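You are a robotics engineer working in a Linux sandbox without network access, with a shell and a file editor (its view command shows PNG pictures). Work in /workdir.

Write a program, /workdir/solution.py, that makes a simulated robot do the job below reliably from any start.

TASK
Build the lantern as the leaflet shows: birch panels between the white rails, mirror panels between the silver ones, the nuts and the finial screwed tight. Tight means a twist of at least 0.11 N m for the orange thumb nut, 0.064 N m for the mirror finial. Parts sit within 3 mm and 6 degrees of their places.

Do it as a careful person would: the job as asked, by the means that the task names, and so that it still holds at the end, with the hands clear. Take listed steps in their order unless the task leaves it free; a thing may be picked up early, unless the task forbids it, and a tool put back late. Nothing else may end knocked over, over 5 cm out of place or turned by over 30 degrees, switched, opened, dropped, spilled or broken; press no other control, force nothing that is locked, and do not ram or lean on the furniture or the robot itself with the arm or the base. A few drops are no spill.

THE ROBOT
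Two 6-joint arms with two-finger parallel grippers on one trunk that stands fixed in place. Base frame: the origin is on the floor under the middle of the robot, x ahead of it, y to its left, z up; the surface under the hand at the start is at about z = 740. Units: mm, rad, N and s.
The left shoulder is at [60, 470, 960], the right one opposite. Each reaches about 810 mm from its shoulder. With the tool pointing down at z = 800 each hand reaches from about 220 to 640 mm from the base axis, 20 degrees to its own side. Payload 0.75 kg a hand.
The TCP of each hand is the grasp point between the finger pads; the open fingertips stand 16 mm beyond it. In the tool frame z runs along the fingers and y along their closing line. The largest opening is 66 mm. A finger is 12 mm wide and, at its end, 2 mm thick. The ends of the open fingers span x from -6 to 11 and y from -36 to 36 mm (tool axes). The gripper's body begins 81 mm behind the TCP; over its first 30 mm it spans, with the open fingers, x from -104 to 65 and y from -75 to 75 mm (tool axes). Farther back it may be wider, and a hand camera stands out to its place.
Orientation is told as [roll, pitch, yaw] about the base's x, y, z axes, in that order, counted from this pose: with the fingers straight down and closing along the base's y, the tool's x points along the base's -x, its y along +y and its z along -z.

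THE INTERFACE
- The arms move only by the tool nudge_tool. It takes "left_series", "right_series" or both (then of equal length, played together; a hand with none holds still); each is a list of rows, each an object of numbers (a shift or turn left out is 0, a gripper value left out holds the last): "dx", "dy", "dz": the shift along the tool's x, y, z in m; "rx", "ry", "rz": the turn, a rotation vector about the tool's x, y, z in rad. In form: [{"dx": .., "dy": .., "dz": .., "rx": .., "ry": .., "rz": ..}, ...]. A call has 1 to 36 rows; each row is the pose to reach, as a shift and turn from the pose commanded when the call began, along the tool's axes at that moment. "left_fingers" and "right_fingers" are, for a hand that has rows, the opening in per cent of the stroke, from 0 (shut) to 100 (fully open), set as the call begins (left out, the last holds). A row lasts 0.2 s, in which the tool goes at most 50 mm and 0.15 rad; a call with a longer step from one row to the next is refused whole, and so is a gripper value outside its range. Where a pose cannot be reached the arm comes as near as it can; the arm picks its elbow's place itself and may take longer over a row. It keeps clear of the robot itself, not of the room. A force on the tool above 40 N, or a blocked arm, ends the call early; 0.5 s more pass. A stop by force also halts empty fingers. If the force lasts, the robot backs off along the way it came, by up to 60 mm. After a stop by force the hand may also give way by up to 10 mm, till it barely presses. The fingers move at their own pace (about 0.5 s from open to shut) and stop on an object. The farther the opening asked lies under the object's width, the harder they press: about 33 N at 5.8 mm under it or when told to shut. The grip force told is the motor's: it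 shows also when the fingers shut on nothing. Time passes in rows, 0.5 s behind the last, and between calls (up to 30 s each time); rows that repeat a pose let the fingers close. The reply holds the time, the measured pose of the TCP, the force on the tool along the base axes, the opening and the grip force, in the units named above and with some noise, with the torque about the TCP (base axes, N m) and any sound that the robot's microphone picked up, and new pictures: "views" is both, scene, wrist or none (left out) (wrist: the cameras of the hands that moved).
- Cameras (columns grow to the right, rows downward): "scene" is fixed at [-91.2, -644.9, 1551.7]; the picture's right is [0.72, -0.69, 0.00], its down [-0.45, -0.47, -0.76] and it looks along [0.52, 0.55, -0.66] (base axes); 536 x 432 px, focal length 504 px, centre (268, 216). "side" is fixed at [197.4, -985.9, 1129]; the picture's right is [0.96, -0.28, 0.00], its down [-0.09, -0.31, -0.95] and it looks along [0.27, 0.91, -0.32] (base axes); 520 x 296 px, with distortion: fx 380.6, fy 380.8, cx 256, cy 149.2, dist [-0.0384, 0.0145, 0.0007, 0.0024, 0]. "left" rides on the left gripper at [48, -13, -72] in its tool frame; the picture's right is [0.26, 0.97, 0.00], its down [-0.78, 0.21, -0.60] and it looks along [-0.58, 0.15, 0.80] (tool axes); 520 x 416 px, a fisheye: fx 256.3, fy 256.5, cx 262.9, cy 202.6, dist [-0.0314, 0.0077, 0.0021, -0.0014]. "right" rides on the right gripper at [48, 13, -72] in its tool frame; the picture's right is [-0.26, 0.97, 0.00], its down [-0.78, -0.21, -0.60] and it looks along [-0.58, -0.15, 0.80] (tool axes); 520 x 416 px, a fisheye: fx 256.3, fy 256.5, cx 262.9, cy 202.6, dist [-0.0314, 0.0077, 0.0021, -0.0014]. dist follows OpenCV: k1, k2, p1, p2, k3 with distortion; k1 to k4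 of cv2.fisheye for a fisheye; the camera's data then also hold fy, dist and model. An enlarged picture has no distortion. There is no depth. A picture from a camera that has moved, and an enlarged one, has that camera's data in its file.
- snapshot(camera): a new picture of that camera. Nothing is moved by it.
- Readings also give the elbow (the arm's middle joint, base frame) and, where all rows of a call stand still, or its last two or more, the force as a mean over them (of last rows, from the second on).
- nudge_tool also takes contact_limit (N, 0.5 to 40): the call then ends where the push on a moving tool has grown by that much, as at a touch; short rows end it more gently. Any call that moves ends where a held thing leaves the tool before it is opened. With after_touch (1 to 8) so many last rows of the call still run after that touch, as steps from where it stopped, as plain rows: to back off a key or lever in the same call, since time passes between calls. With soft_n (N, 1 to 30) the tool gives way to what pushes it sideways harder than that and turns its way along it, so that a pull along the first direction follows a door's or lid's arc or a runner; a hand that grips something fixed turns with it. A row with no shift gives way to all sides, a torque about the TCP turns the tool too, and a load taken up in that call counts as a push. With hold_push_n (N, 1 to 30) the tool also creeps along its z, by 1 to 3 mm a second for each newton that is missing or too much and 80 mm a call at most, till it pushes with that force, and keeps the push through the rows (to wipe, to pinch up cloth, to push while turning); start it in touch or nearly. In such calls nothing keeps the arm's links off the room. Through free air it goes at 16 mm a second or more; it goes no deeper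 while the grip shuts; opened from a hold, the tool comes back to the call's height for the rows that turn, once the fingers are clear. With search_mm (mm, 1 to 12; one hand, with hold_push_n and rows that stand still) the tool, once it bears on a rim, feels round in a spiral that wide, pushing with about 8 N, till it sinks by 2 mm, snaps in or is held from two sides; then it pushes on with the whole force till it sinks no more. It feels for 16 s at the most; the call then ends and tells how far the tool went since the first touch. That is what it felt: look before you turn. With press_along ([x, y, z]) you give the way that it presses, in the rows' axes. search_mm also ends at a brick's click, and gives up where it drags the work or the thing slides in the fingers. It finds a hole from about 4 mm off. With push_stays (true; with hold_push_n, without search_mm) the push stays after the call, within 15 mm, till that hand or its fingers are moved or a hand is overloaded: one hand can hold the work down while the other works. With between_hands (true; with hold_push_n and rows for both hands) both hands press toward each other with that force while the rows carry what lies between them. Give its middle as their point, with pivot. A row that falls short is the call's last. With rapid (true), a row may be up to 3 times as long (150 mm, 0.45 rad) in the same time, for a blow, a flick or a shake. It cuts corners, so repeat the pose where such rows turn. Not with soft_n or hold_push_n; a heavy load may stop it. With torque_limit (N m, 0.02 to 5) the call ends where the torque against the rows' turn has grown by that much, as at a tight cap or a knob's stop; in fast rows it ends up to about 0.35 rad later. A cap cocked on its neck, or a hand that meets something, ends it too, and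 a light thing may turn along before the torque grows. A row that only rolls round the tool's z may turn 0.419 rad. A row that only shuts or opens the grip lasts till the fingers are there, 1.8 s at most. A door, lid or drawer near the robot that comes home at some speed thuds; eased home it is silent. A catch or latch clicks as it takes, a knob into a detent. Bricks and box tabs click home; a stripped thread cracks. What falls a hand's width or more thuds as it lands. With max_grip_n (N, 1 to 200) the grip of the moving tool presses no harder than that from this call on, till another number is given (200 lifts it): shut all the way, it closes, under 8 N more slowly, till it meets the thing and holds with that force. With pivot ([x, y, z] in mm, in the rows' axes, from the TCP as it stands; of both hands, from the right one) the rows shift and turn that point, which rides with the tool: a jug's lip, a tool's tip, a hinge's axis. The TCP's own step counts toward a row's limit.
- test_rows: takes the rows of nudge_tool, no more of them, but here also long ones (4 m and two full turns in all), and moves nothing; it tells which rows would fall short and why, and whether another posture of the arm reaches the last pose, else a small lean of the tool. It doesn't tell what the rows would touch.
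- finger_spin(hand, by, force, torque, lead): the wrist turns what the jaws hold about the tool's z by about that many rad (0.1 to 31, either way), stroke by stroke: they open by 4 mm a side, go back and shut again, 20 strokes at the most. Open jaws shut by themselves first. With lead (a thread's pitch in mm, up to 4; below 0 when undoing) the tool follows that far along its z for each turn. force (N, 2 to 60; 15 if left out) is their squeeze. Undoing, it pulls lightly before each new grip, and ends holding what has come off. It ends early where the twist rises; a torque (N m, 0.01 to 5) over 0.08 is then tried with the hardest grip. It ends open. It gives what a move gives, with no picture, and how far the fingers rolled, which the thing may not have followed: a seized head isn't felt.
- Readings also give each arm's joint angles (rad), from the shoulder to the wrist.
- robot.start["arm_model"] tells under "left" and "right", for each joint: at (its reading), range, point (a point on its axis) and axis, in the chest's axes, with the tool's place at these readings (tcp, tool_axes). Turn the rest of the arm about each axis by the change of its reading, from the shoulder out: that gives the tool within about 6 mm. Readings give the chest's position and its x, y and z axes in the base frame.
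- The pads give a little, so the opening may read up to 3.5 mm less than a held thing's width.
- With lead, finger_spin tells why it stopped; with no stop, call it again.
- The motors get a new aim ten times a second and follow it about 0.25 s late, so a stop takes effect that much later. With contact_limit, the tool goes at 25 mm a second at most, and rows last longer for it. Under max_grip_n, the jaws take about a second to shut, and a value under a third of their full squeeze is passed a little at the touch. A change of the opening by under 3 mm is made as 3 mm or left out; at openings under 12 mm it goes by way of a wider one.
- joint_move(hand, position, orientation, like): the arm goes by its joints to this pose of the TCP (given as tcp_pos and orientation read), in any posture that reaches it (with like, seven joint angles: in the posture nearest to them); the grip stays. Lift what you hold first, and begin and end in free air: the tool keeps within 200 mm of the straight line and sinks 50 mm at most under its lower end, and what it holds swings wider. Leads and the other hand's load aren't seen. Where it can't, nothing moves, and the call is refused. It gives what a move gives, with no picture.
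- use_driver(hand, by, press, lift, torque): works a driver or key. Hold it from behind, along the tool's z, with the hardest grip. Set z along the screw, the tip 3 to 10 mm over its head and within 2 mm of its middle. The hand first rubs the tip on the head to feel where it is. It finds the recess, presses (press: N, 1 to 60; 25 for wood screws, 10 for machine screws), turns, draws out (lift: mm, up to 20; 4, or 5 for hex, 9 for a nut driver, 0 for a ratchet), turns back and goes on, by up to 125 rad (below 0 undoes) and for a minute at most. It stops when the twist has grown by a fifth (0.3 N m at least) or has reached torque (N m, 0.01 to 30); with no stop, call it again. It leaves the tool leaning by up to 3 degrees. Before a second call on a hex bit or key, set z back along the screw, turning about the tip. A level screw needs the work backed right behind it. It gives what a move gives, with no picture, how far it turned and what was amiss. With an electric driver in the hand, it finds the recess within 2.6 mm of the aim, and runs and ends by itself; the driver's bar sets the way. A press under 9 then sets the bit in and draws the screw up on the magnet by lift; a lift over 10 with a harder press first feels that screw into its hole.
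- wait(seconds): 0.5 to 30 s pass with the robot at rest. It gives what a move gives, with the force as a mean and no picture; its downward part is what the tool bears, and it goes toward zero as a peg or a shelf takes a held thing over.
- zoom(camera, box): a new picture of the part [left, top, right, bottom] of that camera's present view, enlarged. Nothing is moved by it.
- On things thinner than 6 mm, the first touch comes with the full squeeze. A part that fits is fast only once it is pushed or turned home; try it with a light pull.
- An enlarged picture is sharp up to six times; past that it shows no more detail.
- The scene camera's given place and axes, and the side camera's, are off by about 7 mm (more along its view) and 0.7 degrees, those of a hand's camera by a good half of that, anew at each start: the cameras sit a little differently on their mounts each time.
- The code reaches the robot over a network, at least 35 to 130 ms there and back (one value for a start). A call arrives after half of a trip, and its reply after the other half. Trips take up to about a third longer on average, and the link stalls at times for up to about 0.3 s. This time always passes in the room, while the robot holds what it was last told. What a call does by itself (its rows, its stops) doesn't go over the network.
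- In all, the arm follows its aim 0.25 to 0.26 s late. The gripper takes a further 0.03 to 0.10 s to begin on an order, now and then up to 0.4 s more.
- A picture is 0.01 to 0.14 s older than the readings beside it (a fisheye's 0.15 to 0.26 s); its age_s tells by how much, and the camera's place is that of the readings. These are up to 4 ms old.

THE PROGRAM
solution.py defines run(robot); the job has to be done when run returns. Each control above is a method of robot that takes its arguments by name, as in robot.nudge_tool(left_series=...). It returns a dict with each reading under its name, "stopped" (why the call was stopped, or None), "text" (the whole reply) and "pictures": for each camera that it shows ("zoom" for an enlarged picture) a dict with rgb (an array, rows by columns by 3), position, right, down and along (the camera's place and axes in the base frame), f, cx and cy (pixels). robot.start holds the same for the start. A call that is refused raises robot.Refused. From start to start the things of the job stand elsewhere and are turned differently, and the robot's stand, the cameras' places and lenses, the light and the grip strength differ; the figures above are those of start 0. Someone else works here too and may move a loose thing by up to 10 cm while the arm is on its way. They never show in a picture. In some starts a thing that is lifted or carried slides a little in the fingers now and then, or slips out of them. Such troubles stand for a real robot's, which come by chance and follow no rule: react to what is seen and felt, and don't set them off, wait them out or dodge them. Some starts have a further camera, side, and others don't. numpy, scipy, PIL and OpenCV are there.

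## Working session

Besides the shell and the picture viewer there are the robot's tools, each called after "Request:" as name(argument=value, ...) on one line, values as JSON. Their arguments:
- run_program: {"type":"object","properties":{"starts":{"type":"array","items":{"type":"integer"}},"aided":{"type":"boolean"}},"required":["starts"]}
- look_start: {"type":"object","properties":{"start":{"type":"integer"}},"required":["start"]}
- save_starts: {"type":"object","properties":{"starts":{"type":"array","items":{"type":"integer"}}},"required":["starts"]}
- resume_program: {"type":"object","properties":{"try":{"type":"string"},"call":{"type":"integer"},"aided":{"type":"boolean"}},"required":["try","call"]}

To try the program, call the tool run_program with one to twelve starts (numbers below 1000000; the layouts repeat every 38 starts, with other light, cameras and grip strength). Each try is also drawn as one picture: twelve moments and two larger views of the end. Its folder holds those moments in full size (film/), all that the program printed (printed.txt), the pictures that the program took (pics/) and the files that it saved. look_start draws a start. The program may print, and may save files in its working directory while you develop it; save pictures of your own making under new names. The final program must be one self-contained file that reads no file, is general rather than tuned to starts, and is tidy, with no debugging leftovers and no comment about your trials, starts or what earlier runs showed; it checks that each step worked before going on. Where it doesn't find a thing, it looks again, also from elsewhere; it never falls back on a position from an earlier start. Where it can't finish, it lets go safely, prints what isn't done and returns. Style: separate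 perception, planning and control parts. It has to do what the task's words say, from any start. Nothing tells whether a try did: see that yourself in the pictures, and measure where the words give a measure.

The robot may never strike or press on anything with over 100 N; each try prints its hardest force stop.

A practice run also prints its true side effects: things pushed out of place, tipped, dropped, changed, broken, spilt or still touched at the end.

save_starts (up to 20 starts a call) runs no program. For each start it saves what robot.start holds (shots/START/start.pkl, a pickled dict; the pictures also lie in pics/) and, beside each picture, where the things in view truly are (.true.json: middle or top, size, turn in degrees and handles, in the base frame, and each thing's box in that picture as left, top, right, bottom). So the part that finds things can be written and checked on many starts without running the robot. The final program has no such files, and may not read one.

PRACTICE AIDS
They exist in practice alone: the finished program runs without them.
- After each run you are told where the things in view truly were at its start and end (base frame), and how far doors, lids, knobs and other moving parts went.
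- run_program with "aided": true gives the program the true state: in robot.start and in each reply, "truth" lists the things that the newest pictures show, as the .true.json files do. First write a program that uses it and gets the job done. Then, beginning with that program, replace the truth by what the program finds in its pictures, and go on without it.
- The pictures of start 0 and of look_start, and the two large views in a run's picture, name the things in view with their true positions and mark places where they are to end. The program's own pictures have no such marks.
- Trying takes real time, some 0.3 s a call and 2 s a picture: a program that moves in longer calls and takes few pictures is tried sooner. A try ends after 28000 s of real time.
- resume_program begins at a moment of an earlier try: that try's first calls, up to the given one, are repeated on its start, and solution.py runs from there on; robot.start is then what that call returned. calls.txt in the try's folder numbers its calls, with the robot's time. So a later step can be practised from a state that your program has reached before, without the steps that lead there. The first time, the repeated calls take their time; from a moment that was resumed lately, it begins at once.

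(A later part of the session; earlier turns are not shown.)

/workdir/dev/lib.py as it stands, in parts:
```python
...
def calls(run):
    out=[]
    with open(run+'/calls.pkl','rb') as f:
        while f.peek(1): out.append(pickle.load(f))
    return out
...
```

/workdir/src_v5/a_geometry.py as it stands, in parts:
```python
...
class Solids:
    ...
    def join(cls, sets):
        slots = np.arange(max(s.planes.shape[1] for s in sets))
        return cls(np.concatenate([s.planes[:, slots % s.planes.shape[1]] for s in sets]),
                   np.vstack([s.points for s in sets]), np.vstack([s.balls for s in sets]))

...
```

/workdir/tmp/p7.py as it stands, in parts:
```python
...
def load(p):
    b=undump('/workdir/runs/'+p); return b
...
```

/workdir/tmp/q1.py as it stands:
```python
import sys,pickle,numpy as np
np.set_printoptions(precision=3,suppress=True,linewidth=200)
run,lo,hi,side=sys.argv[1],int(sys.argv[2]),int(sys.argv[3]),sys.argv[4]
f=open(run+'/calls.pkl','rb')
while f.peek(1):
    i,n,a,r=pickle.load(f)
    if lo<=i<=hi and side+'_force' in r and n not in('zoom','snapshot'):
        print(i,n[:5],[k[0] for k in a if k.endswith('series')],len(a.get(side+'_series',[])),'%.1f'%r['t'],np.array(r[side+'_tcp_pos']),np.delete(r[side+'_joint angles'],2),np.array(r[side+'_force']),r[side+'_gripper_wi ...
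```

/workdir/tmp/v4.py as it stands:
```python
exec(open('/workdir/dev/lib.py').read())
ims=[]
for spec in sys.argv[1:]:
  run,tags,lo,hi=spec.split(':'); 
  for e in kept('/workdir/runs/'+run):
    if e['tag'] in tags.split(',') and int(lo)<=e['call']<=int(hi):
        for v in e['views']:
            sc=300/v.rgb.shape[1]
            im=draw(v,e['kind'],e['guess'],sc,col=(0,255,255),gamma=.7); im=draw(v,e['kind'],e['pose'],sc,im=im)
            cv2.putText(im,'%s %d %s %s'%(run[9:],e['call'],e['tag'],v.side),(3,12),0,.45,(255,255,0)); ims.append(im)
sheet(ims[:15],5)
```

```bash
cd /workdir; cat dev/e11.py; for r in runs/015*; do echo == $r; tail -32 $r/log.txt | cut -c1-200; done
```

```text
def tr(b, name='nut'):
    return [(p.round(1), t['yaw'], t['tilt']) for p, t in truth(b, name)]
def F(b, arm):
    r = b.link.reply; s = arm.side; T = b.calibration.root[:3, :3] @ r[s + '_wrist_torque']
    return 'Fz %.1f Tz %.2f T6 %.3f w %.1f grip %.1f' % (r[s + '_force'][2], T[2], T @ arm.tool[:3, 2], r[s + '_gripper_width'], r[s + '_finger_force'])
def stroke_range(room, centre, tool):
    ok = [room.readings(shift(*centre) @ turn_z(a * DEG) @ tool) for a in range(-180, 540, 5)]
    best, start = (0, 0), None
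    for k, q in enumerate(ok + [None]):
        good = q is not None and q[2] > .55 and abs(q[5]) < 2.75 and q[4] > .45
        if start is not None and (not good or np.abs(q - ok[k - 1]).max() > .5):
            if k - 1 - start > best[1] - best[0]: best = (start, k - 1)
            start = None
        if good and start is None: start = k
    return (-180 + 5 * best[0]) * DEG, (-180 + 5 * best[1]) * DEG
def main(robot):
    b = resumed(robot)
    if b is None: b = Builder(robot); b.prepare(); checkpoint(b, 'ready')
    V = START // 38; tilt = (0, 0, 30, 50)[V]
    seats = [s for s in b.todo if s.kind is NUT]
    thing = min(b.world.loose(NUT), key=lambda t: np.linalg.norm(apply(inverse(b.calibration.root), t.pose[:3, 3])[:2] - [315, -255]))
    seat = min(seats, key=lambda s: s.pose[:3, 3] @ b.world.from_robot(1, 0, 0)) if V < 2 else max(seats, key=lambda s: s.pose[:3, 3] @ b.world.from_robot(1, 0, 0))
    room = b.world.room('right'); rod = seat.pose[:2, 3]; top = seat.mouth
    grasp = [g for g in NUT.grasps if round(np.arccos(min(1, -g.tool[2, 2])) / DEG) == tilt][0]
    lo, hi = stroke_range(room, (*rod, top + 8), grasp.tool); note('range', lo / DEG, hi / DEG)
    take = stance(room, pickup(NUT, thing.pose), grasp, PLAY_TO_TAKE)
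    arm = b.take(Move(0, thing, take, seat, None))
    if V == 0: hi = (lo + hi) / 2
    at = lambda a, z: shift(*rod, z) @ turn_z(a)
    tools = [arm.holding(at(a, top + z)) for a, z in ((hi, 22), (hi, 0), (lo, 0), ((lo + hi) / 2, 0))]
    b.watch(arm, seat, tools[:1] + tools[2:] + tools[1:2]); b.go(arm, arm.readings(tools[0]), tools, rest=1); b.check_load(arm)
    def seat_it(a):
        arm.glide(arm.holding(at(a, top + 8)), speed=80., rest=1); b.check_aim(arm); tip = arm.load.in_hand[:3, 3]
        arm.aim(tip, np.r_[rod, top], 7, 0.4); arm.dip(tip, top - 5)
        note('PECK', arm.held[:3, 3] - [*rod, top], tr(b), F(b, arm))
    def path(a, c, z, in_hand): return [arm.readings(at(x, z) @ inverse(in_hand)) for x in np.linspace(a, c, 2 + int(abs(a - c) / .1))]
    def look(tag):
        v = arm.other.close_view(apply(at(0, top), prism(6, 25, -15, 30))).among(b.world.solids())
        r = fit(NUT, at(0, S.z), spread((1, 1, 1.5), (.5, .5, .01)), [v]); keep('look', views=[v], kind=NUT, pose=r.pose, guess=at(0, S.z))
        if r.match > .5: S.z = r.pose[2, 3]
        note(tag, 'z %.2f m %.2f' % (r.pose[2, 3] - top, r.match), tr(b), 'tool', apply(arm.tool, S.tip) - [*rod, top], F(b, arm))
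    class S: z = top - 1; tip = arm.load.in_hand[:3, 3]
    if V == 0:
        seat_it(hi); checkpoint(b, 'on rod')
        for by in (1.5, 3., 6., 12., 12.):
            r = b.link.call('finger_spin', hand=arm.side, by=by, lead=1., torque=0.15, force=15); look('SPIN %g' % by)
            if r['stopped']: break
        return
    for amount in (40, 90, 90, 200):
        seat_it(hi); a = max(lo, hi - amount * DEG); in_hand = arm.load.in_hand
        arm.drive.follow(path(hi, a, top - 5, in_hand), speed=80., free=False); look('TURN %.0f' % ((hi - a) / DEG))
        z = arm.held[2, 3]; arm.dip(S.tip, z + 7); note('PULL', arm.held[2, 3] - z, F(b, arm))
        if arm.held[2, 3] - z < 2.5: break
    else: return
    checkpoint(b, 'engaged')
    arm.drive.follow(path(a, lo, S.z, in_hand), speed=80., free=False); look('REST')
    arm.load = None; a = lo; grips = iter([10] * 30); tight = 0
    for k in range(22):
        g = 10 if tight < 1 else (10, 6, 15, 22, 200, 200)[tight]
        q = path(a, hi, S.z, in_hand); arm.drive.send([arm.drive.goal] * 2 + arm.drive.timed(q, 200.), opening=40.)
        e0 = tw(inverse(arm.goal) @ arm.tool); arm.grip(g)
        opts = dict(torque_limit=0.13) if tight < 1 else {}
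        end = lo if tight < 1 else hi - 35 * DEG
        r = arm.drive.follow(path(hi, end, S.z, in_hand), speed=80. if tight < 1 else 25., free=False, **opts)
        a = hi + (heading((arm.tool @ in_hand)[:2, 0]) - hi + .3) % (2 * np.pi) - .3 - 2 * np.pi * (abs(heading((at(-hi, 0) @ arm.tool @ in_hand)[:2, 0])) > .2)
        note('regrip', e0); look('STROKE g %g turned %.0f' % (g, (hi - a) / DEG))
        if r['stopped'] or tight: tight += 1
        if tight > 5: break
== runs/015_start0
  67  122.4 aim right [ 0.18  0.   -4.91] 8.56
  68  123.1 aim right [0.15 0.   3.93] 8.61
  69  123.8 aim right [ 0.15  0.   -1.05] 8.20
  72  126.7 gripped 19.30 [-5.55  0.28  0.01  0.06  0.33  0.55] 33.20
  73  128.8 watch 1.62 False
  74  132.8 travel left 3 6.09 True
  75  135.4 travel right 9 12.72 True
  76  135.4 held nut 1 0.41 34 [ 1.06 -0.71  0.47] [ 0.05 -1.09  0.  ] [0.38 0.35 0.54]
  76  135.4 held nut 1 0.54 37 [ 0.09 -0.08  3.65] [-0.48 -0.18 -0.  ] [0.31 0.28 0.45]
  78  136.9 anchor right 0.84 178 [ 0.02  0.18  0.03  0.02 -0.01  0.05]
  80  136.9 anchor left 0.82 459 [-0.19  0.17  0.27  0.05  0.05 -0.  ]
  81  136.9 held nut 2 0.28 58 [ 0.34 -0.35 -1.24] [ 0.07  0.71 -0.  ] [0.26 0.29 0.22]
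  82  136.9 held nut 1 0.31 36 [-0.05  0.01  0.09] [-0.    0.33  0.  ] [0.45 0.34 1.09]
  82  136.9 held nut 1 0.31 45 [-3.13  0.23  3.44] [-0.76 -0.1  -0.  ] [0.66 0.5  1.92]
  82  136.9 Traceback (most recent call last):
  File "solution.py", line 2144, in run
    try: main(robot)
         ~~~~^^^^^^^
  File "solution.py", line 2192, in main
    seat_it(hi); checkpoint(b, 'on rod')
    ~~~~~~~^^^^
  File "solution.py", line 2181, in seat_it
    arm.glide(arm.holding(at(a, top + 8)), speed=80., rest=1); b.check_aim(arm); tip = arm.load.in_hand[:3, 3]
                                                               ~~~~~~~~~~~^^^^^
  File "solution.py", line 1894, in check_aim
    self.check_load(arm)
    ~~~~~~~~~~~~~~~^^^^^
  File "solution.py", line 1886, in check_load
    raise Trouble("the %s can't be made out in the hand" % arm.load.thing.kind.name)
<run_path>.Trouble: the nut can't be made out in the hand

  82  136.9 END cpu 27.50 wall 388.28
== runs/015_start114
 121  220.0 STROKE g 10 turned 50 z -0.83 m 0.90 [(array([  0.2, -65.4, 136.7]), 29.0, 0)] tool [-0.5   1.21 -0.49] Fz 1.2 Tz 0.13 T6 0.055 w 20.3 grip 8.6
 124  229.7 regrip [ 0.06  0.12  1.5   0.07 -0.04 -0.17]
 125  229.7 STROKE g 10 turned 50 z -1.03 m 0.87 [(array([  0.2, -65.4, 136.7]), -20.0, 0)] tool [ 0.    0.73 -1.38] Fz 0.4 Tz 0.17 T6 -0.042 w 20.3 grip 8.6
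 128  238.9 regrip [-0.85 -0.65  2.93  0.21 -0.05 -0.28]
 129  238.9 STROKE g 10 turned 50 z -1.28 m 0.67 [(array([  0.2, -65.4, 135.7]), -70.0, 0)] tool [-0.61 -0.18 -1.68] Fz -0.1 Tz 0.16 T6 0.066 w 20.7 grip 9.0
 132  247.6 regrip [-0.43 -0.5   0.82  0.35  0.11 -0.16]
 133  247.6 STROKE g 10 turned 50 z -1.43 m 0.93 [(array([  0.2, -65.4, 135.7]), -120.0, 0)] tool [-0.23  0.43 -1.2 ] Fz 0.2 Tz 0.15 T6 0.025 w 20.7 grip 9.3
 136  255.9 regrip [ 0.73 -0.73  2.04  0.46  0.11  0.07]
 137  255.9 STROKE g 10 turned 50 z -1.41 m 0.88 [(array([  0.2, -65.4, 135.7]), -170.0, 1)] tool [-0.1   0.78 -3.23] Fz 0.3 Tz 0.18 T6 0.040 w 20.7 grip 9.6
 140  264.4 regrip [-1.11 -1.64  1.82  0.33 -0.04  0.17]
 141  264.4 STROKE g 10 turned 50 z -1.68 m 0.73 [(array([ -1.1, -65. , 135.7]), 139.0, 0)] tool [-1.13 -0.5  -1.29] Fz -0.9 Tz 0.19 T6 0.017 w 20.3 grip 9.6
 144  272.4 regrip [ 0.13  0.24  2.35  0.14 -0.13 -0.45]
 145  272.4 STROKE g 10 turned 50 z -1.84 m 0.91 [(array([ -1.1, -65. , 134.7]), 87.0, 0)] tool [-1.05 -0.19 -3.41] Fz -0.3 Tz 0.14 T6 0.047 w 19.9 grip 8.5
 148  280.3 regrip [-0.05 -0.66  3.07 -0.04 -0.17 -0.18]
 149  280.3 STROKE g 10 turned 50 z -1.83 m 0.83 [(array([ -1.1, -65. , 134.7]), 37.0, 0)] tool [-1.06  0.11 -4.  ] Fz 1.0 Tz 0.13 T6 0.015 w 19.5 grip 8.5
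 152  289.6 regrip [-0.43  0.12  1.8   0.3   0.06 -0.31]
 153  289.6 STROKE g 10 turned 50 z -2.09 m 0.96 [(array([ -1.1, -65. , 134.7]), -11.0, 0)] tool [-1.14 -0.12 -2.61] Fz 1.0 Tz 0.16 T6 0.054 w 19.9 grip 8.9
 156  298.3 regrip [ 0.65 -0.57  2.47  0.23  0.12 -0.37]
 157  298.3 STROKE g 10 turned 50 z -2.23 m 0.88 [(array([  0.2, -65.4, 134.7]), -59.0, 0)] tool [-0.33 -0.3  -2.58] Fz 0.5 Tz 0.11 T6 0.044 w 20.3 grip 8.7
 160  307.2 regrip [-0.39 -2.08  2.64  0.39  0.01 -0.02]
 161  307.2 STROKE g 10 turned 50 z -2.31 m 0.79 [(array([ -1.1, -65. , 134.7]), -101.0, 0)] tool [-0.91  1.11 -3.37] Fz 0.3 Tz 0.15 T6 0.031 w 19.9 grip 9.2
 164  316.2 regrip [ 0.3  -0.09  1.71  0.17 -0.02 -0.35]
 165  316.2 STROKE g 10 turned 50 z -2.45 m 0.77 [(array([ -1.1, -65. , 134.7]), -149.0, 0)] tool [-0.9   0.23 -3.18] Fz 0.6 Tz 0.15 T6 0.005 w 20.3 grip 9.0
 168  325.0 regrip [-0.34  0.13  2.45  0.17 -0.07 -0.37]
 169  325.0 STROKE g 10 turned 50 z -2.46 m 0.83 [(array([ -1.1, -65. , 134.7]), 167.0, 0)] tool [-0.82  0.82 -4.11] Fz -0.1 Tz 0.17 T6 0.088 w 19.9 grip 8.2
 172  334.1 regrip [ 0.28 -0.53  1.72  0.22 -0.08 -0.2 ]
 173  334.1 STROKE g 10 turned 50 z -2.66 m 0.88 [(array([  0.2, -65.4, 134.7]), 126.0, 0)] tool [-0.1   2.01 -3.38] Fz 0.4 Tz 0.16 T6 0.010 w 19.5 grip 9.1
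 176  343.0 regrip [-0.23 -0.7   1.48  0.27 -0.07 -0.06]
 177  343.0 STROKE g 10 turned 50 z -2.79 m 0.78 [(array([  0.2, -65.4, 134.7]), 78.0, 0)] tool [-0.54 -0.03 -2.18] Fz 0.5 Tz 0.17 T6 0.016 w 19.9 grip 8.6
 180  352.3 regrip [ 0.32  0.29  2.22  0.37  0.04 -0.14]
 181  352.3 STROKE g 10 turned 50 z -2.77 m 0.76 [(array([ -1.1, -65. , 133.7]), 36.0, 0)] tool [-0.95  1.53 -4.69] Fz -0.5 Tz 0.22 T6 -0.024 w 19.5 grip 8.7
 181  352.3 END cpu 29.95 wall 1093.93
== runs/015_start38
  88  147.7 TURN 40 z -0.88 m 0.66 [(array([-55.7,  35.1, 138.2]), 48.0, 0)] tool [0.64 0.5  0.06] Fz 2.5 Tz 0.08 T6 -0.081 w 19.7 grip 32.7
  89  148.8 PULL 0.51 Fz -5.4 Tz 0.00 T6 -0.004 w 19.7 grip 33.5
  89  148.8 CHECKPOINT engaged cpu 27.96 wall 445.84
  92  157.6 REST z -1.66 m 0.84 [(array([-55.7,  35.1, 137.2]), 140.0, 0)] tool [-0.38  0.8  -0.85] Fz -2.3 Tz 0.05 T6 -0.054 w 19.4 grip 33.0
  97  180.0 regrip [ 0.44 -0.8  -0.16  0.22 -0.08 -0.26]
  98  180.0 STROKE g 10 turned 310 z -2.37 m 0.64 [(array([-55.7,  35.1, 137.2]), -171.0, 0)] tool [ 1.02  1.02 -1.59] Fz -1.8 Tz 0.03 T6 -0.029 w 20.0 grip 8.4
 103  202.4 regrip [ 0.54 -0.53 -0.03  0.1  -0.11 -0.  ]
 104  202.4 STROKE g 10 turned 310 z -3.25 m 0.91 [(array([-55.7,  35.1, 136.2]), -123.0, 0)] tool [ 1.02  1.39 -2.3 ] Fz -0.3 Tz 0.06 T6 -0.050 w 20.1 grip 9.2
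 109  224.7 regrip [-0.14 -0.39  0.27  0.17 -0.15  0.15]
 110  224.7 STROKE g 10 turned 310 z -4.00 m 0.57 [(array([-54.8,  35.6, 135.2]), -74.0, 0)] tool [ 0.37  1.52 -3.61] Fz -2.5 Tz 0.07 T6 -0.066 w 20.4 grip 8.7
 115  246.9 regrip [-0.02 -0.83  0.32  0.25  0.04  0.11]
 116  246.9 STROKE g 10 turned 310 z -4.50 m 0.52 [(array([-54.8,  35.6, 134.2]), -26.0, 0)] tool [ 0.2   1.2  -4.41] Fz -2.4 Tz 0.05 T6 -0.052 w 20.6 grip 8.8
 121  269.2 regrip [-0.1  -0.35  0.32  0.14 -0.2  -0.15]
 122  269.2 STROKE g 10 turned 310 z -5.75 m 0.94 [(array([-55.7,  35.1, 133.2]), 25.0, 0)] tool [ 0.45  1.26 -4.51] Fz 0.4 Tz 0.07 T6 -0.060 w 20.7 grip 9.5
 127  291.7 regrip [-0.5  -0.54  0.27  0.09 -0.13 -0.25]
 128  291.7 STROKE g 10 turned 309 z -6.81 m 0.59 [(array([-54.8,  35.6, 132.2]), 98.0, 0)] tool [-1.71  0.79 -5.76] Fz -2.0 Tz 0.13 T6 -0.122 w 20.0 grip 8.5
 133  317.9 regrip [ 0.89 -0.28  0.24  0.23  0.    0.23]
 134  317.9 STROKE g 10 turned 310 z -7.07 m 0.44 [(array([-53.9,  36.1, 132.2]), 90.0, 0)] tool [ 0.11  1.83 -5.96] Fz -1.4 Tz 0.02 T6 -0.019 w 20.4 grip 8.8
 138  336.7 TEXT nudge_tool stopped in row 19 (right hand): the held thing left the tool; the commanded pose is now the measured one stopped in row 19 (right hand): the held thing left the tool; the c
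 138  336.7 regrip [ 0.4  -0.21 -0.29  0.15 -0.14 -0.02]
 139  336.7 STROKE g 10 turned 134 z -6.57 m 0.12 [(array([-68.7,  35.7, 133.2]), 91.0, 6)] tool [ 3.21  4.78 -3.12] Fz 0.0 Tz 0.02 T6 -0.026 w 0.0 grip 17.2
 142  348.7 regrip [-0.58 -0.37  1.82 -0.05 -0.26 -0.04]
 143  348.7 STROKE g 6 turned 34 z -6.99 m 0.64 [(array([-55.7,  35.1, 132.2]), 92.0, 0)] tool [-0.84  2.54 -7.88] Fz -0.9 Tz 0.05 T6 -0.045 w 20.6 grip 6.1
 146  357.3 regrip [-0.81 -0.2   2.33 -0.22 -0.28 -0.03]
 147  357.3 STROKE g 15 turned 34 z -6.85 m 0.64 [(array([-55.7,  35.1, 132.2]), 85.0, 0)] tool [-0.35  2.63 -8.47] Fz -1.3 Tz 0.10 T6 -0.102 w 20.6 grip 16.7
 150  365.6 regrip [-0.48 -0.24  3.16  0.02 -0.21 -0.38]
 151  365.6 STROKE g 22 turned 34 z -6.76 m 0.71 [(array([-54.8,  35.6, 132.2]), 85.0, 0)] tool [-0.53  4.2  -9.11] Fz -2.4 Tz 0.13 T6 -0.129 w 20.5 grip 21.7
 154  373.2 regrip [-0.83  0.03  3.48  0.03 -0.24 -0.19]
 155  373.2 STROKE g 200 turned 33 z -6.52 m 0.76 [(array([-54.8,  35.6, 133.2]), 84.0, 0)] tool [-0.09  3.84 -8.77] Fz -3.1 Tz 0.24 T6 -0.239 w 20.4 grip 33.4
 158  380.9 regrip [-0.44 -0.27  2.61 -0.28 -0.18 -0.18]
 159  380.9 STROKE g 200 turned 33 z -6.46 m 0.38 [(array([-53.9,  36.1, 132.2]), 84.0, 0)] tool [-0.07  4.39 -8.69] Fz -2.6 Tz 0.25 T6 -0.250 w 20.4 grip 32.5
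 159  380.9 END cpu 30.23 wall 1140.08
== runs/015_start76
 117  241.8 regrip [-0.29 -0.04 -1.15  0.17 -0.2  -0.27]
 118  241.8 STROKE g 10 turned 140 z -2.10 m 0.92 [(array([  1.5, -64.1, 133.9]), -125.0, 0)] tool [ 0.05 -0.05 -1.74] Fz 0.2 Tz 0.08 T6 0.059 w 20.6 grip 8.3
 121  256.1 regrip [-0.23  0.2  -0.9   0.29  0.11 -0.38]
 122  256.1 STROKE g 10 turned 140 z -2.85 m 0.76 [(array([  0.6, -64.6, 132.9]), 94.0, 0)] tool [ 0.11 -1.35  0.99] Fz 0.2 Tz 0.10 T6 -0.011 w 20.2 grip 8.4
 125  270.7 regrip [-0.14 -0.53 -0.9   0.34 -0.22 -0.19]
 126  270.7 STROKE g 10 turned 140 z -3.18 m 1.00 [(array([  0.6, -64.6, 132.9]), -47.0, 0)] tool [-0.11 -0.63 -2.98] Fz 0.5 Tz 0.10 T6 0.034 w 19.8 grip 8.7
 129  284.2 regrip [-0.45 -0.61 -1.58  0.35 -0.22 -0.14]
 130  284.2 STROKE g 10 turned 140 z -3.28 m 0.89 [(array([  1. , -63.3, 133.9]), 173.0, 1)] tool [ 0.36  0.56 -3.32] Fz 1.0 Tz 0.10 T6 0.040 w 20.0 grip 7.9
 133  298.5 regrip [-0.2  -0.38 -0.65  0.3  -0.1  -0.04]
 134  298.5 STROKE g 10 turned 140 z -3.92 m 0.89 [(array([  0.6, -64.6, 131.9]), 33.0, 0)] tool [-0.24 -0.7  -3.27] Fz -0.7 Tz 0.09 T6 0.027 w 20.4 grip 7.8
 137  310.7 regrip [-0.38 -0.29 -0.43  0.34 -0.2  -0.28]
 138  310.7 STROKE g 10 turned 140 z -4.28 m 0.94 [(array([  0.6, -64.6, 131.9]), -106.0, 0)] tool [ 0.13 -0.5  -2.06] Fz -1.0 Tz 0.08 T6 0.026 w 20.4 grip 7.8
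 141  323.4 regrip [-0.3  -0.55 -1.46  0.26 -0.2  -0.23]
 142  323.4 STROKE g 10 turned 140 z -4.50 m 0.91 [(array([  0.6, -64.6, 130.9]), 114.0, 0)] tool [ 0.15 -0.74 -2.65] Fz -1.1 Tz 0.09 T6 0.063 w 20.6 grip 7.7
 145  337.4 regrip [-0.29 -0.69 -0.73  0.2  -0.19 -0.15]
 146  337.4 STROKE g 10 turned 140 z -5.00 m 0.90 [(array([  1. , -63.3, 131.9]), -29.0, 0)] tool [ 0.13  0.33 -4.74] Fz -0.3 Tz 0.11 T6 0.025 w 20.8 grip 8.0
 149  349.7 regrip [-0.77 -0.56 -0.49  0.1  -0.19 -0.17]
 150  349.7 STROKE g 10 turned 140 z -5.48 m 1.00 [(array([  0.6, -64.6, 129.9]), -173.0, 0)] tool [-0.02 -1.25 -3.66] Fz 0.4 Tz 0.09 T6 0.024 w 20.4 grip 8.7
 153  362.2 TEXT nudge_tool stopped in row 10 (right hand): the torque grew by the amount asked; the commanded pose is now the measured one stopped in row 10 (right hand): the torque grew by the amoun
 153  362.2 regrip [-0.77 -0.43 -1.43  0.32  0.01 -0.5 ]
 154  362.2 STROKE g 10 turned 57 z -5.63 m 0.94 [(array([ -2.1, -63.9, 129.9]), 131.0, 0)] tool [-2.4   0.9  -5.92] Fz -0.6 Tz -0.15 T6 0.033 w 20.0 grip 8.3
 157  371.6 regrip [ 1.05  1.15  3.41 -0.73 -0.08  0.15]
 158  371.6 STROKE g 6 turned 34 z -5.73 m 0.97 [(array([ -0.7, -64.2, 129.9]), 131.0, 0)] tool [-2.07  0.62 -9.86] Fz -3.9 Tz 0.13 T6 -0.049 w 20.8 grip 6.5
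 161  379.9 regrip [ 1.53  1.21  3.38 -0.5   0.02  0.12]
 162  379.9 STROKE g 15 turned 34 z -5.57 m 0.96 [(array([ -2.1, -63.9, 129.9]), 130.0, 0)] tool [-1.71  1.65 -8.56] Fz -0.4 Tz 0.26 T6 -0.130 w 20.6 grip 14.5
 165  387.9 regrip [ 1.17  0.67  3.76 -0.74 -0.07  0.2 ]
 166  387.9 STROKE g 22 turned 34 z -5.49 m 0.96 [(array([ -2.1, -63.9, 129.9]), 130.0, 0)] tool [-2.06  1.38 -8.58] Fz -3.0 Tz 0.28 T6 -0.162 w 20.4 grip 21.6
 169  395.6 regrip [ 1.58  0.72  3.23 -0.6  -0.06  0.08]
 170  395.6 STROKE g 200 turned 34 z -5.49 m 0.93 [(array([ -2.1, -63.9, 129.9]), 130.0, 0)] tool [-1.75  1.55 -7.47] Fz -0.7 Tz 0.32 T6 -0.179 w 20.2 grip 29.6
 173  403.3 regrip [ 1.29  0.3   3.33 -0.64  0.01  0.01]
 174  403.3 STROKE g 200 turned 34 z -5.44 m 0.93 [(array([ -2.1, -63.9, 129.9]), 130.0, 0)] tool [-2.05  1.38 -8.1 ] Fz -1.8 Tz 0.29 T6 -0.173 w 20.2 grip 29.0
 174  403.3 END cpu 31.13 wall 1258.00
```

```bash
cd /workdir; cat > tmp/t6.py <<'E'
import sys,pickle,glob,re,numpy as np
from scipy.spatial.transform import Rotation as R
for run in sorted(glob.glob('runs/021_*')+glob.glob('runs/020_*')):
    C={}
    f=open(run+'/calls.pkl','rb')
    while f.peek(1):
        i,n,a,r=pickle.load(f); C[i]=(n,a,r)
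    def t6(i):
        n,a,r=C[i]; side=[k for k in a if k.endswith('series')][0][:-7]
        M=R.from_euler('xyz',r[side+'_orientation']).as_matrix()@np.diag([-1,1,-1.])
        return -(np.array(r[side+'_wrist_torque'])@M[:,2]), np.degrees(np.arccos(-M[2,2]))
    out=[];run_=[];first=True;kind=None
    def flush():
        global out,run_
        if out: print(run[5:],'tilt %2.0f'%tilt,'run %.2f(%.2f)'%(np.mean(run_),np.std(run_)) if run_ else '','idle %.2f'%idle,' '.join(out[:14]))
        out=[];run_=[]
    for l in open(run+'/log.txt'):
        w=l.split()
        if len(w)<4 or not w[0].isdigit(): continue
        i=int(w[0])
        if w[2]=='PLAN': flush(); kind=w[3]; first=True
        if kind!='nut': continue
        if w[2]=='stroke' and int(w[4])>100: run_.append(t6(i)[0])
        if w[2]=='twist':
            if first: idle=t6(i-2)[0]; first=False
            v,tilt=t6(i); out.append('%.2f/%s'%((v-idle)/np.cos(np.radians(tilt)),w[3]))
    flush()
E
python3 tmp/t6.py
```

```text
020_start115 tilt  3 run 0.05(0.02) idle -0.01 0.18/0.12 0.41/0.38
020_start115 tilt 18 run -0.02(0.03) idle -0.02 0.09/0.14 0.33/0.34
020_start115 tilt  8 run -0.01(0.01) idle -0.02 0.14/0.17 0.40/0.38
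020_start119 tilt 44 run -0.10(0.04) idle -0.03 0.16/0.25 0.11/0.22
020_start119 tilt 18 run -0.02(0.03) idle -0.03 0.12/0.09 0.16/0.11 0.11/0.08 0.15/0.14 0.20/0.07 0.19/0.15
020_start119 tilt 34 run -0.02(0.03) idle -0.08 0.23/0.26 0.18/0.17
020_start122 tilt 10 run 0.00(0.03) idle 0.02 0.08/0.08 0.36/0.33 0.34/0.39
020_start122 tilt 21 run -0.03(0.02) idle -0.01 0.15/0.24 0.02/0.09 0.12/0.20
020_start122 tilt  8 run 0.00(0.02) idle 0.02 0.14/0.15 0.25/0.30
020_start128 tilt 20 run -0.04(0.02) idle -0.04 0.17/0.21 0.25/0.28
020_start128 tilt 30 run -0.10(0.03) idle -0.04 0.20/0.26 0.15/0.15
020_start128 tilt 12 run 0.01(0.02) idle -0.01 -0.01/0.09 0.27/0.28 0.15/0.18
020_start132 tilt 39 run -0.09(0.06) idle 0.03 0.00/0.05 0.20/0.30 -0.02/-0.02 0.17/0.14
020_start383 tilt 28 run -0.01(0.04) idle 0.03 0.09/0.12 0.31/0.26
020_start383 tilt 27 run -0.05(0.03) idle 0.01 0.07/0.09 0.31/0.33 0.29/0.30
020_start769 tilt 30 run -0.09(0.04) idle -0.05 0.22/0.23 0.14/0.11 0.15/0.16
021_start1147 tilt 32 run -0.03(0.03) idle 0.00 0.01/0.05 0.11/0.10 -0.03/-0.01 -0.09/-0.03 -0.01/0.00 -0.07/-0.03 -0.03/-0.05 0.01/-0.00 -0.05/-0.03 -0.03/-0.03 0.03/-0.01 -0.00/0.01 -0.03/-0.01 0.07/0.02
021_start1147 tilt 10 run -0.01(0.01) idle 0.02 0.05/0.04 0.26/0.29 0.21/0.22
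021_start1150 tilt 35 run -0.09(0.03) idle -0.02 0.11/0.22 -0.01/0.07 0.04/0.13
021_start129 tilt 43 run -0.07(0.04) idle -0.01 -0.03/0.02 0.10/0.14 0.03/0.15
021_start129 tilt 32 run -0.02(0.03) idle 0.03 0.11/0.13 0.12/0.12
021_start129 tilt 19 run -0.00(0.02) idle -0.01 0.25/0.24 0.19/0.17
021_start132 tilt 40 run -0.09(0.04) idle -0.03 0.13/0.23 0.18/0.32
021_start132 tilt 44 run -0.10(0.03) idle -0.03 0.00/0.16 0.18/0.36
021_start132 tilt 19 run -0.05(0.03) idle -0.03 0.09/0.10 0.10/0.19 0.11/0.21
021_start152 tilt 23 run -0.01(0.02) idle -0.01 0.18/0.20 -0.00/0.02 0.10/0.10 0.07/0.08 0.00/0.03 0.08/0.06 0.11/0.08 0.08/0.00 0.12/0.09 0.11/0.05 0.10/0.09 0.01/0.03 0.06/0.06 0.08/0.06
021_start152 tilt 32 run -0.07(0.03) idle -0.04 0.03/0.02 0.25/0.23 0.31/0.34
021_start152 tilt 15 run 0.00(0.03) idle 0.04 -0.00/0.08 0.23/0.22 0.22/0.24
021_start156 tilt 32 run -0.05(0.04) idle -0.03 0.06/0.01 0.20/0.26 0.17/0.18
021_start156 tilt 21 run -0.01(0.03) idle -0.01 0.13/0.20 0.35/0.37
021_start156 tilt 21 run -0.00(0.03) idle 0.01 0.33/0.32 0.31/0.30
021_start168 tilt 29 run -0.08(0.03) idle 0.03 0.06/0.15 0.18/0.29
021_start168 tilt 39 run -0.11(0.04) idle -0.08 0.35/0.37 0.42/0.43
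021_start168 tilt  7 run -0.02(0.02) idle -0.00 0.26/0.33 0.32/0.40
021_start169 tilt 35 run -0.07(0.03) idle -0.04 0.20/0.18 0.36/0.32
021_start169 tilt 45 run -0.07(0.04) idle -0.07 0.07/0.11 0.41/0.28 0.37/0.32
021_start171 tilt 37 run -0.06(0.03) idle -0.02 -0.01/0.02 0.12/0.17 0.14/0.16
021_start171 tilt 25 run -0.01(0.04) idle -0.02 0.05/0.11 0.35/0.41 0.33/0.39
021_start171 tilt 33 run -0.06(0.03) idle -0.04 0.07/-0.01 0.21/0.21 0.27/0.23
021_start52 tilt 19 run -0.02(0.02) idle -0.00 0.21/0.11 0.11/0.12
021_start52 tilt 29 run -0.07(0.02) idle -0.02 -0.00/0.14 0.35/0.47
021_start52 tilt 12 run 0.00(0.02) idle 0.00 0.18/0.22 0.38/0.41
```

```bash
cd /workdir; awk '$1>=470 && $1<=530' runs/021_start117/log.txt | grep -vE "aim|cand" | cut -c1-190
```

```text
 471  617.0 anchor left 0.55 1029 [-0.22 -0.01 -1.01  0.15 -0.08 -0.13]
 472  617.0 anchor right 0.50 609 [ 0.78  0.31  0.24  0.07 -0.03  0.16]
 472  617.0 placed mirror panel 0.70 134 [-0.36  1.58 -0.6   0.15 -0.16  1.26] [0.32 0.24 0.1 ]
 472  617.0 CHECKPOINT frame cpu 40.73 wall 1662.74
 472  617.0 PLAN frame right 2.04 40.00 True [  0.    0.  110.6] 0.00 0.00 7.86
 473  623.6 travel right 12 2.91 True
 474  623.6 seen frame 0.88 0.85 209 [ 1.15 -1.19 -2.2  -0.13 -0.4  -0.04]
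 479  630.0 gripped 33.90 [ 0.2   0.42 -0.68  0.27 -0.54 -0.02] 20.80
 481  635.0 travel left 5 8.80 True
 482  640.5 travel right 11 14.01 True
 482  640.5 watch [np.float64(2.7), np.float64(2.6), np.float64(2.5), np.float64(2.5), np.float64(2.4), np.float64(2.4), np.float64(2.3), np.float64(2.3)] -inf
 483  643.0 travel left 3 4.70 True
 485  644.0 anchor left 0.44 551 [ 0.18 -0.3   0.28 -0.02  0.01 -0.19]
 486  644.0 anchor right 0.68 195 [-0.41  0.52  0.27  0.01 -0.   -0.03]
 486  644.0 held frame 0.80 361 [0.35 0.31 0.32] [-0.52  0.24 -0.09] [0.16 0.18 0.23]
 497  655.0 PECK frame (0, 0) [-0.06  1.72 -3.9 ] [-1.18 -1.01  0.6 ]
 498  656.4 lower 107.60 [ 1.03  0.56 10.92] [ 0.86 -0.47  0.61] [3.1, 6.3, 4.7]
 500  657.1 anchor left 0.64 269 [ 0.95 -0.87  0.34 -0.05 -0.01 -0.01]
 501  657.1 anchor right 0.57 182 [ 0.18 -0.06  0.29 -0.01 -0.03  0.03]
 501  657.1 held frame 0.71 394 [0.93 0.55 1.16] [7.45 1.07 0.52] [0.12 0.08 0.2 ]
 502  659.1 lower 107.60 [2.07 1.62 9.79] [0.99 0.08 0.74] [-9.2, -15.3, 7.8]
 504  659.9 anchor left 0.59 269 [ 0.61 -0.49 -0.1   0.   -0.01  0.15]
 505  659.9 anchor right 0.61 223 [ 0.31  0.25  0.9  -0.   -0.09 -0.02]
 505  659.9 held frame 0.71 387 [-0.89 -0.02  1.73] [8.17 0.39 0.87] [0.11 0.08 0.21]
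 505  659.9 TROUBLE the frame doesn't go down to its seat
 509  664.5 CHECKPOINT frame cpu 43.41 wall 1835.79
 509  664.5 TROUBLE no place for the frame as it is held
 513  667.6 CHECKPOINT frame cpu 43.47 wall 1844.98
 513  667.6 TROUBLE no place for the frame as it is held
 517  670.9 CHECKPOINT frame cpu 43.55 wall 1853.88
 517  670.9 TROUBLE no place for the frame as it is held
 521  674.0 CHECKPOINT frame cpu 43.63 wall 1862.70
 521  674.0 TROUBLE no place for the frame as it is held
 525  677.1 CHECKPOINT frame cpu 43.70 wall 1871.28
 525  677.1 TROUBLE no place for the frame as it is held
 529  680.2 CHECKPOINT frame cpu 43.77 wall 1879.15
 529  680.2 TROUBLE no place for the frame as it is held
```

```bash
cd /workdir; awk '$1>=335 && $1<=365' runs/021_start392/log.txt | grep -vE "aim|cand" | cut -c1-190; ls runs/021_start392 | grep cp | tail -8; cat dev/mock.py; cat tmp/p8.py
```

```text
 335  468.2 lower 12.80 [-0.64 -0.75 -0.71] [ 0.15  0.04 -0.11] [7.4, -11.3, 0.0]
 341  473.6 anchor left 0.67 875 [-0.03  0.01 -0.18  0.05 -0.07 -0.13]
 342  473.6 anchor right 0.48 766 [-0.06 -0.65  0.14 -0.01 -0.   -0.02]
 342  473.6 placed birch panel 0.81 109 [-0.92 -0.38 -0.1  -0.58  0.43 -0.22] [0.29 0.56 0.52]
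 342  473.6 CHECKPOINT birch panel cpu 32.38 wall 1181.92
 342  473.6 PLAN birch panel left 2.04 30.00 True [-56.4   0.   15.8] 0.00 0.00 75.00
 343  479.8 travel left 8 7.36 True
 344  479.8 seen birch panel 0.79 0.52 97 [-0.12 -1.24 -0.47 -0.02 -0.11 -0.51]
 351  487.5 gripped 4.00 [ 0.27 -0.31  0.26  1.6   0.83 -0.45] 33.20
 353  493.2 travel left 13 18.79 True
 353  493.2 watch [np.float64(2.8), np.float64(2.6), np.float64(2.6), np.float64(2.5), np.float64(2.5), np.float64(2.3), np.float64(2.3), np.float64(2.3)] None
 353  493.2 watch blocked 2.80
 353  493.2 watch blocked 2.60
 353  493.2 watch blocked 2.55
 353  493.2 watch blocked 2.53
 353  493.2 watch blocked 2.49
 353  493.2 watch blocked 2.33
 353  493.2 watch blocked 2.30
 353  493.2 watch blocked 2.28
 353  493.2 TROUBLE no free way for the right arm
 357  528.3 CHECKPOINT birch panel cpu 79.80 wall 1327.97
 358  529.6 travel left 1 6.17 True
 358  529.6 watch [np.float64(2.8), np.float64(2.6), np.float64(2.6), np.float64(2.5), np.float64(2.5), np.float64(2.3), np.float64(2.3), np.float64(2.3)] None
 358  529.6 watch blocked 2.80
 358  529.6 watch blocked 2.60
 358  529.6 watch blocked 2.55
 358  529.6 watch blocked 2.53
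 358  529.6 watch blocked 2.49
 358  529.6 watch blocked 2.33
 358  529.6 watch blocked 2.30
 358  529.6 watch blocked 2.28
 358  529.6 TROUBLE no free way for the right arm
 362  546.1 CHECKPOINT birch panel cpu 92.50 wall 1375.58
 363  547.4 travel left 5 13.69 True
 363  547.4 watch [np.float64(2.8), np.float64(2.6), np.float64(2.6), np.float64(2.5), np.float64(2.5), np.float64(2.3), np.float64(2.3), np.float64(2.3)] None
 363  547.4 watch blocked 2.80
 363  547.4 watch blocked 2.60
 363  547.4 watch blocked 2.55
 363  547.4 watch blocked 2.53
 363  547.4 watch blocked 2.49
 363  547.4 watch blocked 2.33
 363  547.4 watch blocked 2.30
 363  547.4 watch blocked 2.28
 363  547.4 TROUBLE no free way for the right arm
cp0283.pkl
cp0310.pkl
cp0342.pkl
cp0357.pkl
cp0362.pkl
cp0367.pkl
cp0372.pkl
cp0377.pkl
# kinematic dry run of the job code: no pictures, a floor for the held part
exec(open('/workdir/dev/lib.py').read())
class M: n=0; floor=None; b=None
def setq(link,side,q):
    t=forward(side,q); r=t@TOOL_DOWN; link.reply=dict(link.reply)
    link.reply[side+'_tcp_pos']=t[:3,3]; link.reply[side+'_orientation']=[np.arctan2(r[2,1],r[2,2]),-np.arcsin(r[2,0]),np.arctan2(r[1,0],r[0,0])]; link.reply[side+'_joint angles']=np.insert(q,2,0)
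def _nudge(self,twists,opening=None,**o):
    M.n+=1; Dev.calls+=1; arm=M.b.arms[self.side]; q=self.goal.copy()
    if M.floor is not None and arm.load:
        for _ in range(3):
            z=(arm.calibration.tool(self.side,q)@arm.load.in_hand)[2,3]
            if z<M.floor or M.stuck: q[1]-=(M.floor-z)/550
    setq(self.link,self.side,q)
    if opening is not None: self.link.reply[self.side+'_gripper_width']=opening if opening>0 else M.width
    self.link.reply['stopped']=None
    return self.link.reply
Drive._nudge=_nudge
Drive.restart=lambda self,q:(self._rest_at(q),setq(self.link,self.side,q),setattr(self,'sure',True))
Lookout.check_on=lambda *a:None
def cl(self,arm,ref): arm.load=arm.load._replace(in_hand=slid(ref,arm.load.in_hand))
Lookout.check_load=cl
Lookout.check_place=lambda self,t,m=0:t.pose
oe=Handler.engage
def engage(self,arm,place,put):
    M.floor=place.mouth-1 if put.sweep else (place.mouth if M.fail else None); M.stuck=False
    try: return oe(self,arm,place,put)
    finally: M.floor=None; M.fail=False
Handler.engage=engage
os_=Screw.start
def st(self): os_(self); M.stuck=True
Screw.start=st
Screw.tighten_round=Screw.tighten_square=lambda s:True
ot=Handler.take
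def take(self,move): M.width=move.take.grasp.width; return ot(self,move)
Handler.take=take
def note(*a):
    if a[0] in('PLAN','PECK','PULL','TROUBLE'): print(Dev.calls,' '.join('%.2f' % x if isinstance(x, (float, np.floating)) else str(x) for x in a))
def checkpoint(*a): pass
M.b=b=undump(sys.argv[1]); M.fail=True
b.build(); b.withdraw(); print('done',Dev.calls)
exec(open('/workdir/dev/lib.py').read())
def explain(arm,q,opening):
    room=arm.room(); cal=arm.calibration
    for name,qq in(('start',arm.drive.goal),('end',q)):
        path=room.climb(qq,opening,arm.load)
        print(name,qq,'tool',cal.tool(arm.side,qq)[:3,3],[round(float(room.clearance(cal.tool(arm.side,p),opening,arm.load)),1) for p in path])
    t=time.time(); print('route',room.route(arm.drive.goal,q,opening,arm.load) is not None,time.time()-t)
b=undump('/workdir/runs/020_start132/cp0414.pkl'); arm=b.arms['left']; st=b.todo[0]
place,put=plan_put(b.world,'left',arm.load,[st]+refuges(b.world,st.kind)); print(place is st,put.cost)
explain(arm,arm.readings(arm.holding(way_in(place,put)[0])),arm.drive.opening)
b=undump('/workdir/runs/020_start132/cp1174.pkl'); m=plan_next(b.world,b.located(b.todo[0])); arm=b.arms[m.take.side]
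print(m.thing.pose[:3,3],m.take.cost,np.arccos(-m.take.tool[2,2])/DEG)
explain(arm,arm.readings(shift(z=50)@m.take.tool),STROKE)
```

```bash
cd /workdir; awk '$1>=486 && $1<=498' runs/021_start117/log.txt | cut -c1-190; OMP_NUM_THREADS=1 python3 tmp/v4.py 021_start117:held:484:506 2>&1 | tail -5; python3 tmp/q1.py runs/021_start117 494 509 right
```

```text
 486  644.0 anchor right 0.68 195 [-0.41  0.52  0.27  0.01 -0.   -0.03]
 486  644.0 held frame 0.80 361 [0.35 0.31 0.32] [-0.52  0.24 -0.09] [0.16 0.18 0.23]
 487  646.0 aim right [-0.29  0.   -0.52] 7.70
 488  646.9 aim right [0.32 0.   1.06] 11.75
 489  647.6 aim right [ 0.41  0.   -0.86] 11.63
 490  648.5 aim right [-1.23  0.   -0.15] 12.94
 491  649.3 aim right [-1.36  0.   -0.23] 13.26
 492  650.0 aim right [-0.83  0.   -0.17] 13.18
 493  650.8 aim right [ 1.18  0.   -0.1 ] 13.13
 494  651.5 aim right [ 0.85  0.   -0.03] 13.25
 497  655.0 PECK frame (0, 0) [-0.06  1.72 -3.9 ] [-1.18 -1.01  0.6 ]
 498  656.4 lower 107.60 [ 1.03  0.56 10.92] [ 0.86 -0.47  0.61] [3.1, 6.3, 4.7]
494 nudge ['r'] 1 651.5 [465.3  79.4 911.5] [ 1.019  0.88   0.826 -0.396  0.841  0.654] [-4.8 -7.7 -1.8] 33.9
495 nudge ['r'] 1 652.4 [464.1  79.8 911.6] [ 1.021  0.88   0.826 -0.396  0.841  0.651] [-0.1 -0.8 -0.9] 33.9
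496 nudge ['r'] 5 654.0 [463.   80.  896.9] [ 1.021  0.902  0.826 -0.394  0.836  0.653] [-5.9 -8.4  2.9] 33.9
497 nudge ['r'] 2 655.0 [463.1  80.1 894.1] [ 1.023  0.906  0.826 -0.396  0.838  0.653] [-4.  -6.4  3.5] 33.9
498 nudge ['r'] 4 656.4 [464.1  79.1 892.7] [ 1.023  0.885  0.885 -0.44   0.771  0.703] [3.1 6.3 4.7] 33.9
499 nudge ['r'] 1 657.1 [464.2  79.1 892.7] [ 1.023  0.885  0.887 -0.44   0.771  0.702] [ 0.6 -0.7 -1.5] 33.9
502 nudge ['r'] 4 659.1 [465.3  82.6 892.3] [ 1.009  1.009  0.597 -0.286  1.023  0.543] [ -9.2 -15.3   7.8] 34.2
503 nudge ['r'] 1 659.9 [465.4  83.  894.1] [ 1.009  1.011  0.585 -0.283  1.031  0.534] [-2.4 -4.2 -0.9] 34.2
506 nudge ['l'] 0 661.4 [465.4  83.2 894.2] [ 1.009  1.011  0.585 -0.283  1.031  0.532] [-0.6 -1.6 -0.3] 34.2
507 nudge ['l'] 0 662.2 [465.4  83.2 894.2] [ 1.009  1.011  0.585 -0.283  1.031  0.532] [-0.6 -0.7  0.6] 34.2
508 nudge ['r'] 1 662.9 [465.5  83.4 895.7] [ 1.009  1.011  0.583 -0.283  1.033  0.529] [ -7.9 -12.7  -2.9] 34.2
509 nudge ['r'] 5 664.5 [464.9  83.5 920.1] [ 1.009  1.035  0.45  -0.265  1.147  0.492] [-6.  -9.3 -2.1] 34.2
```

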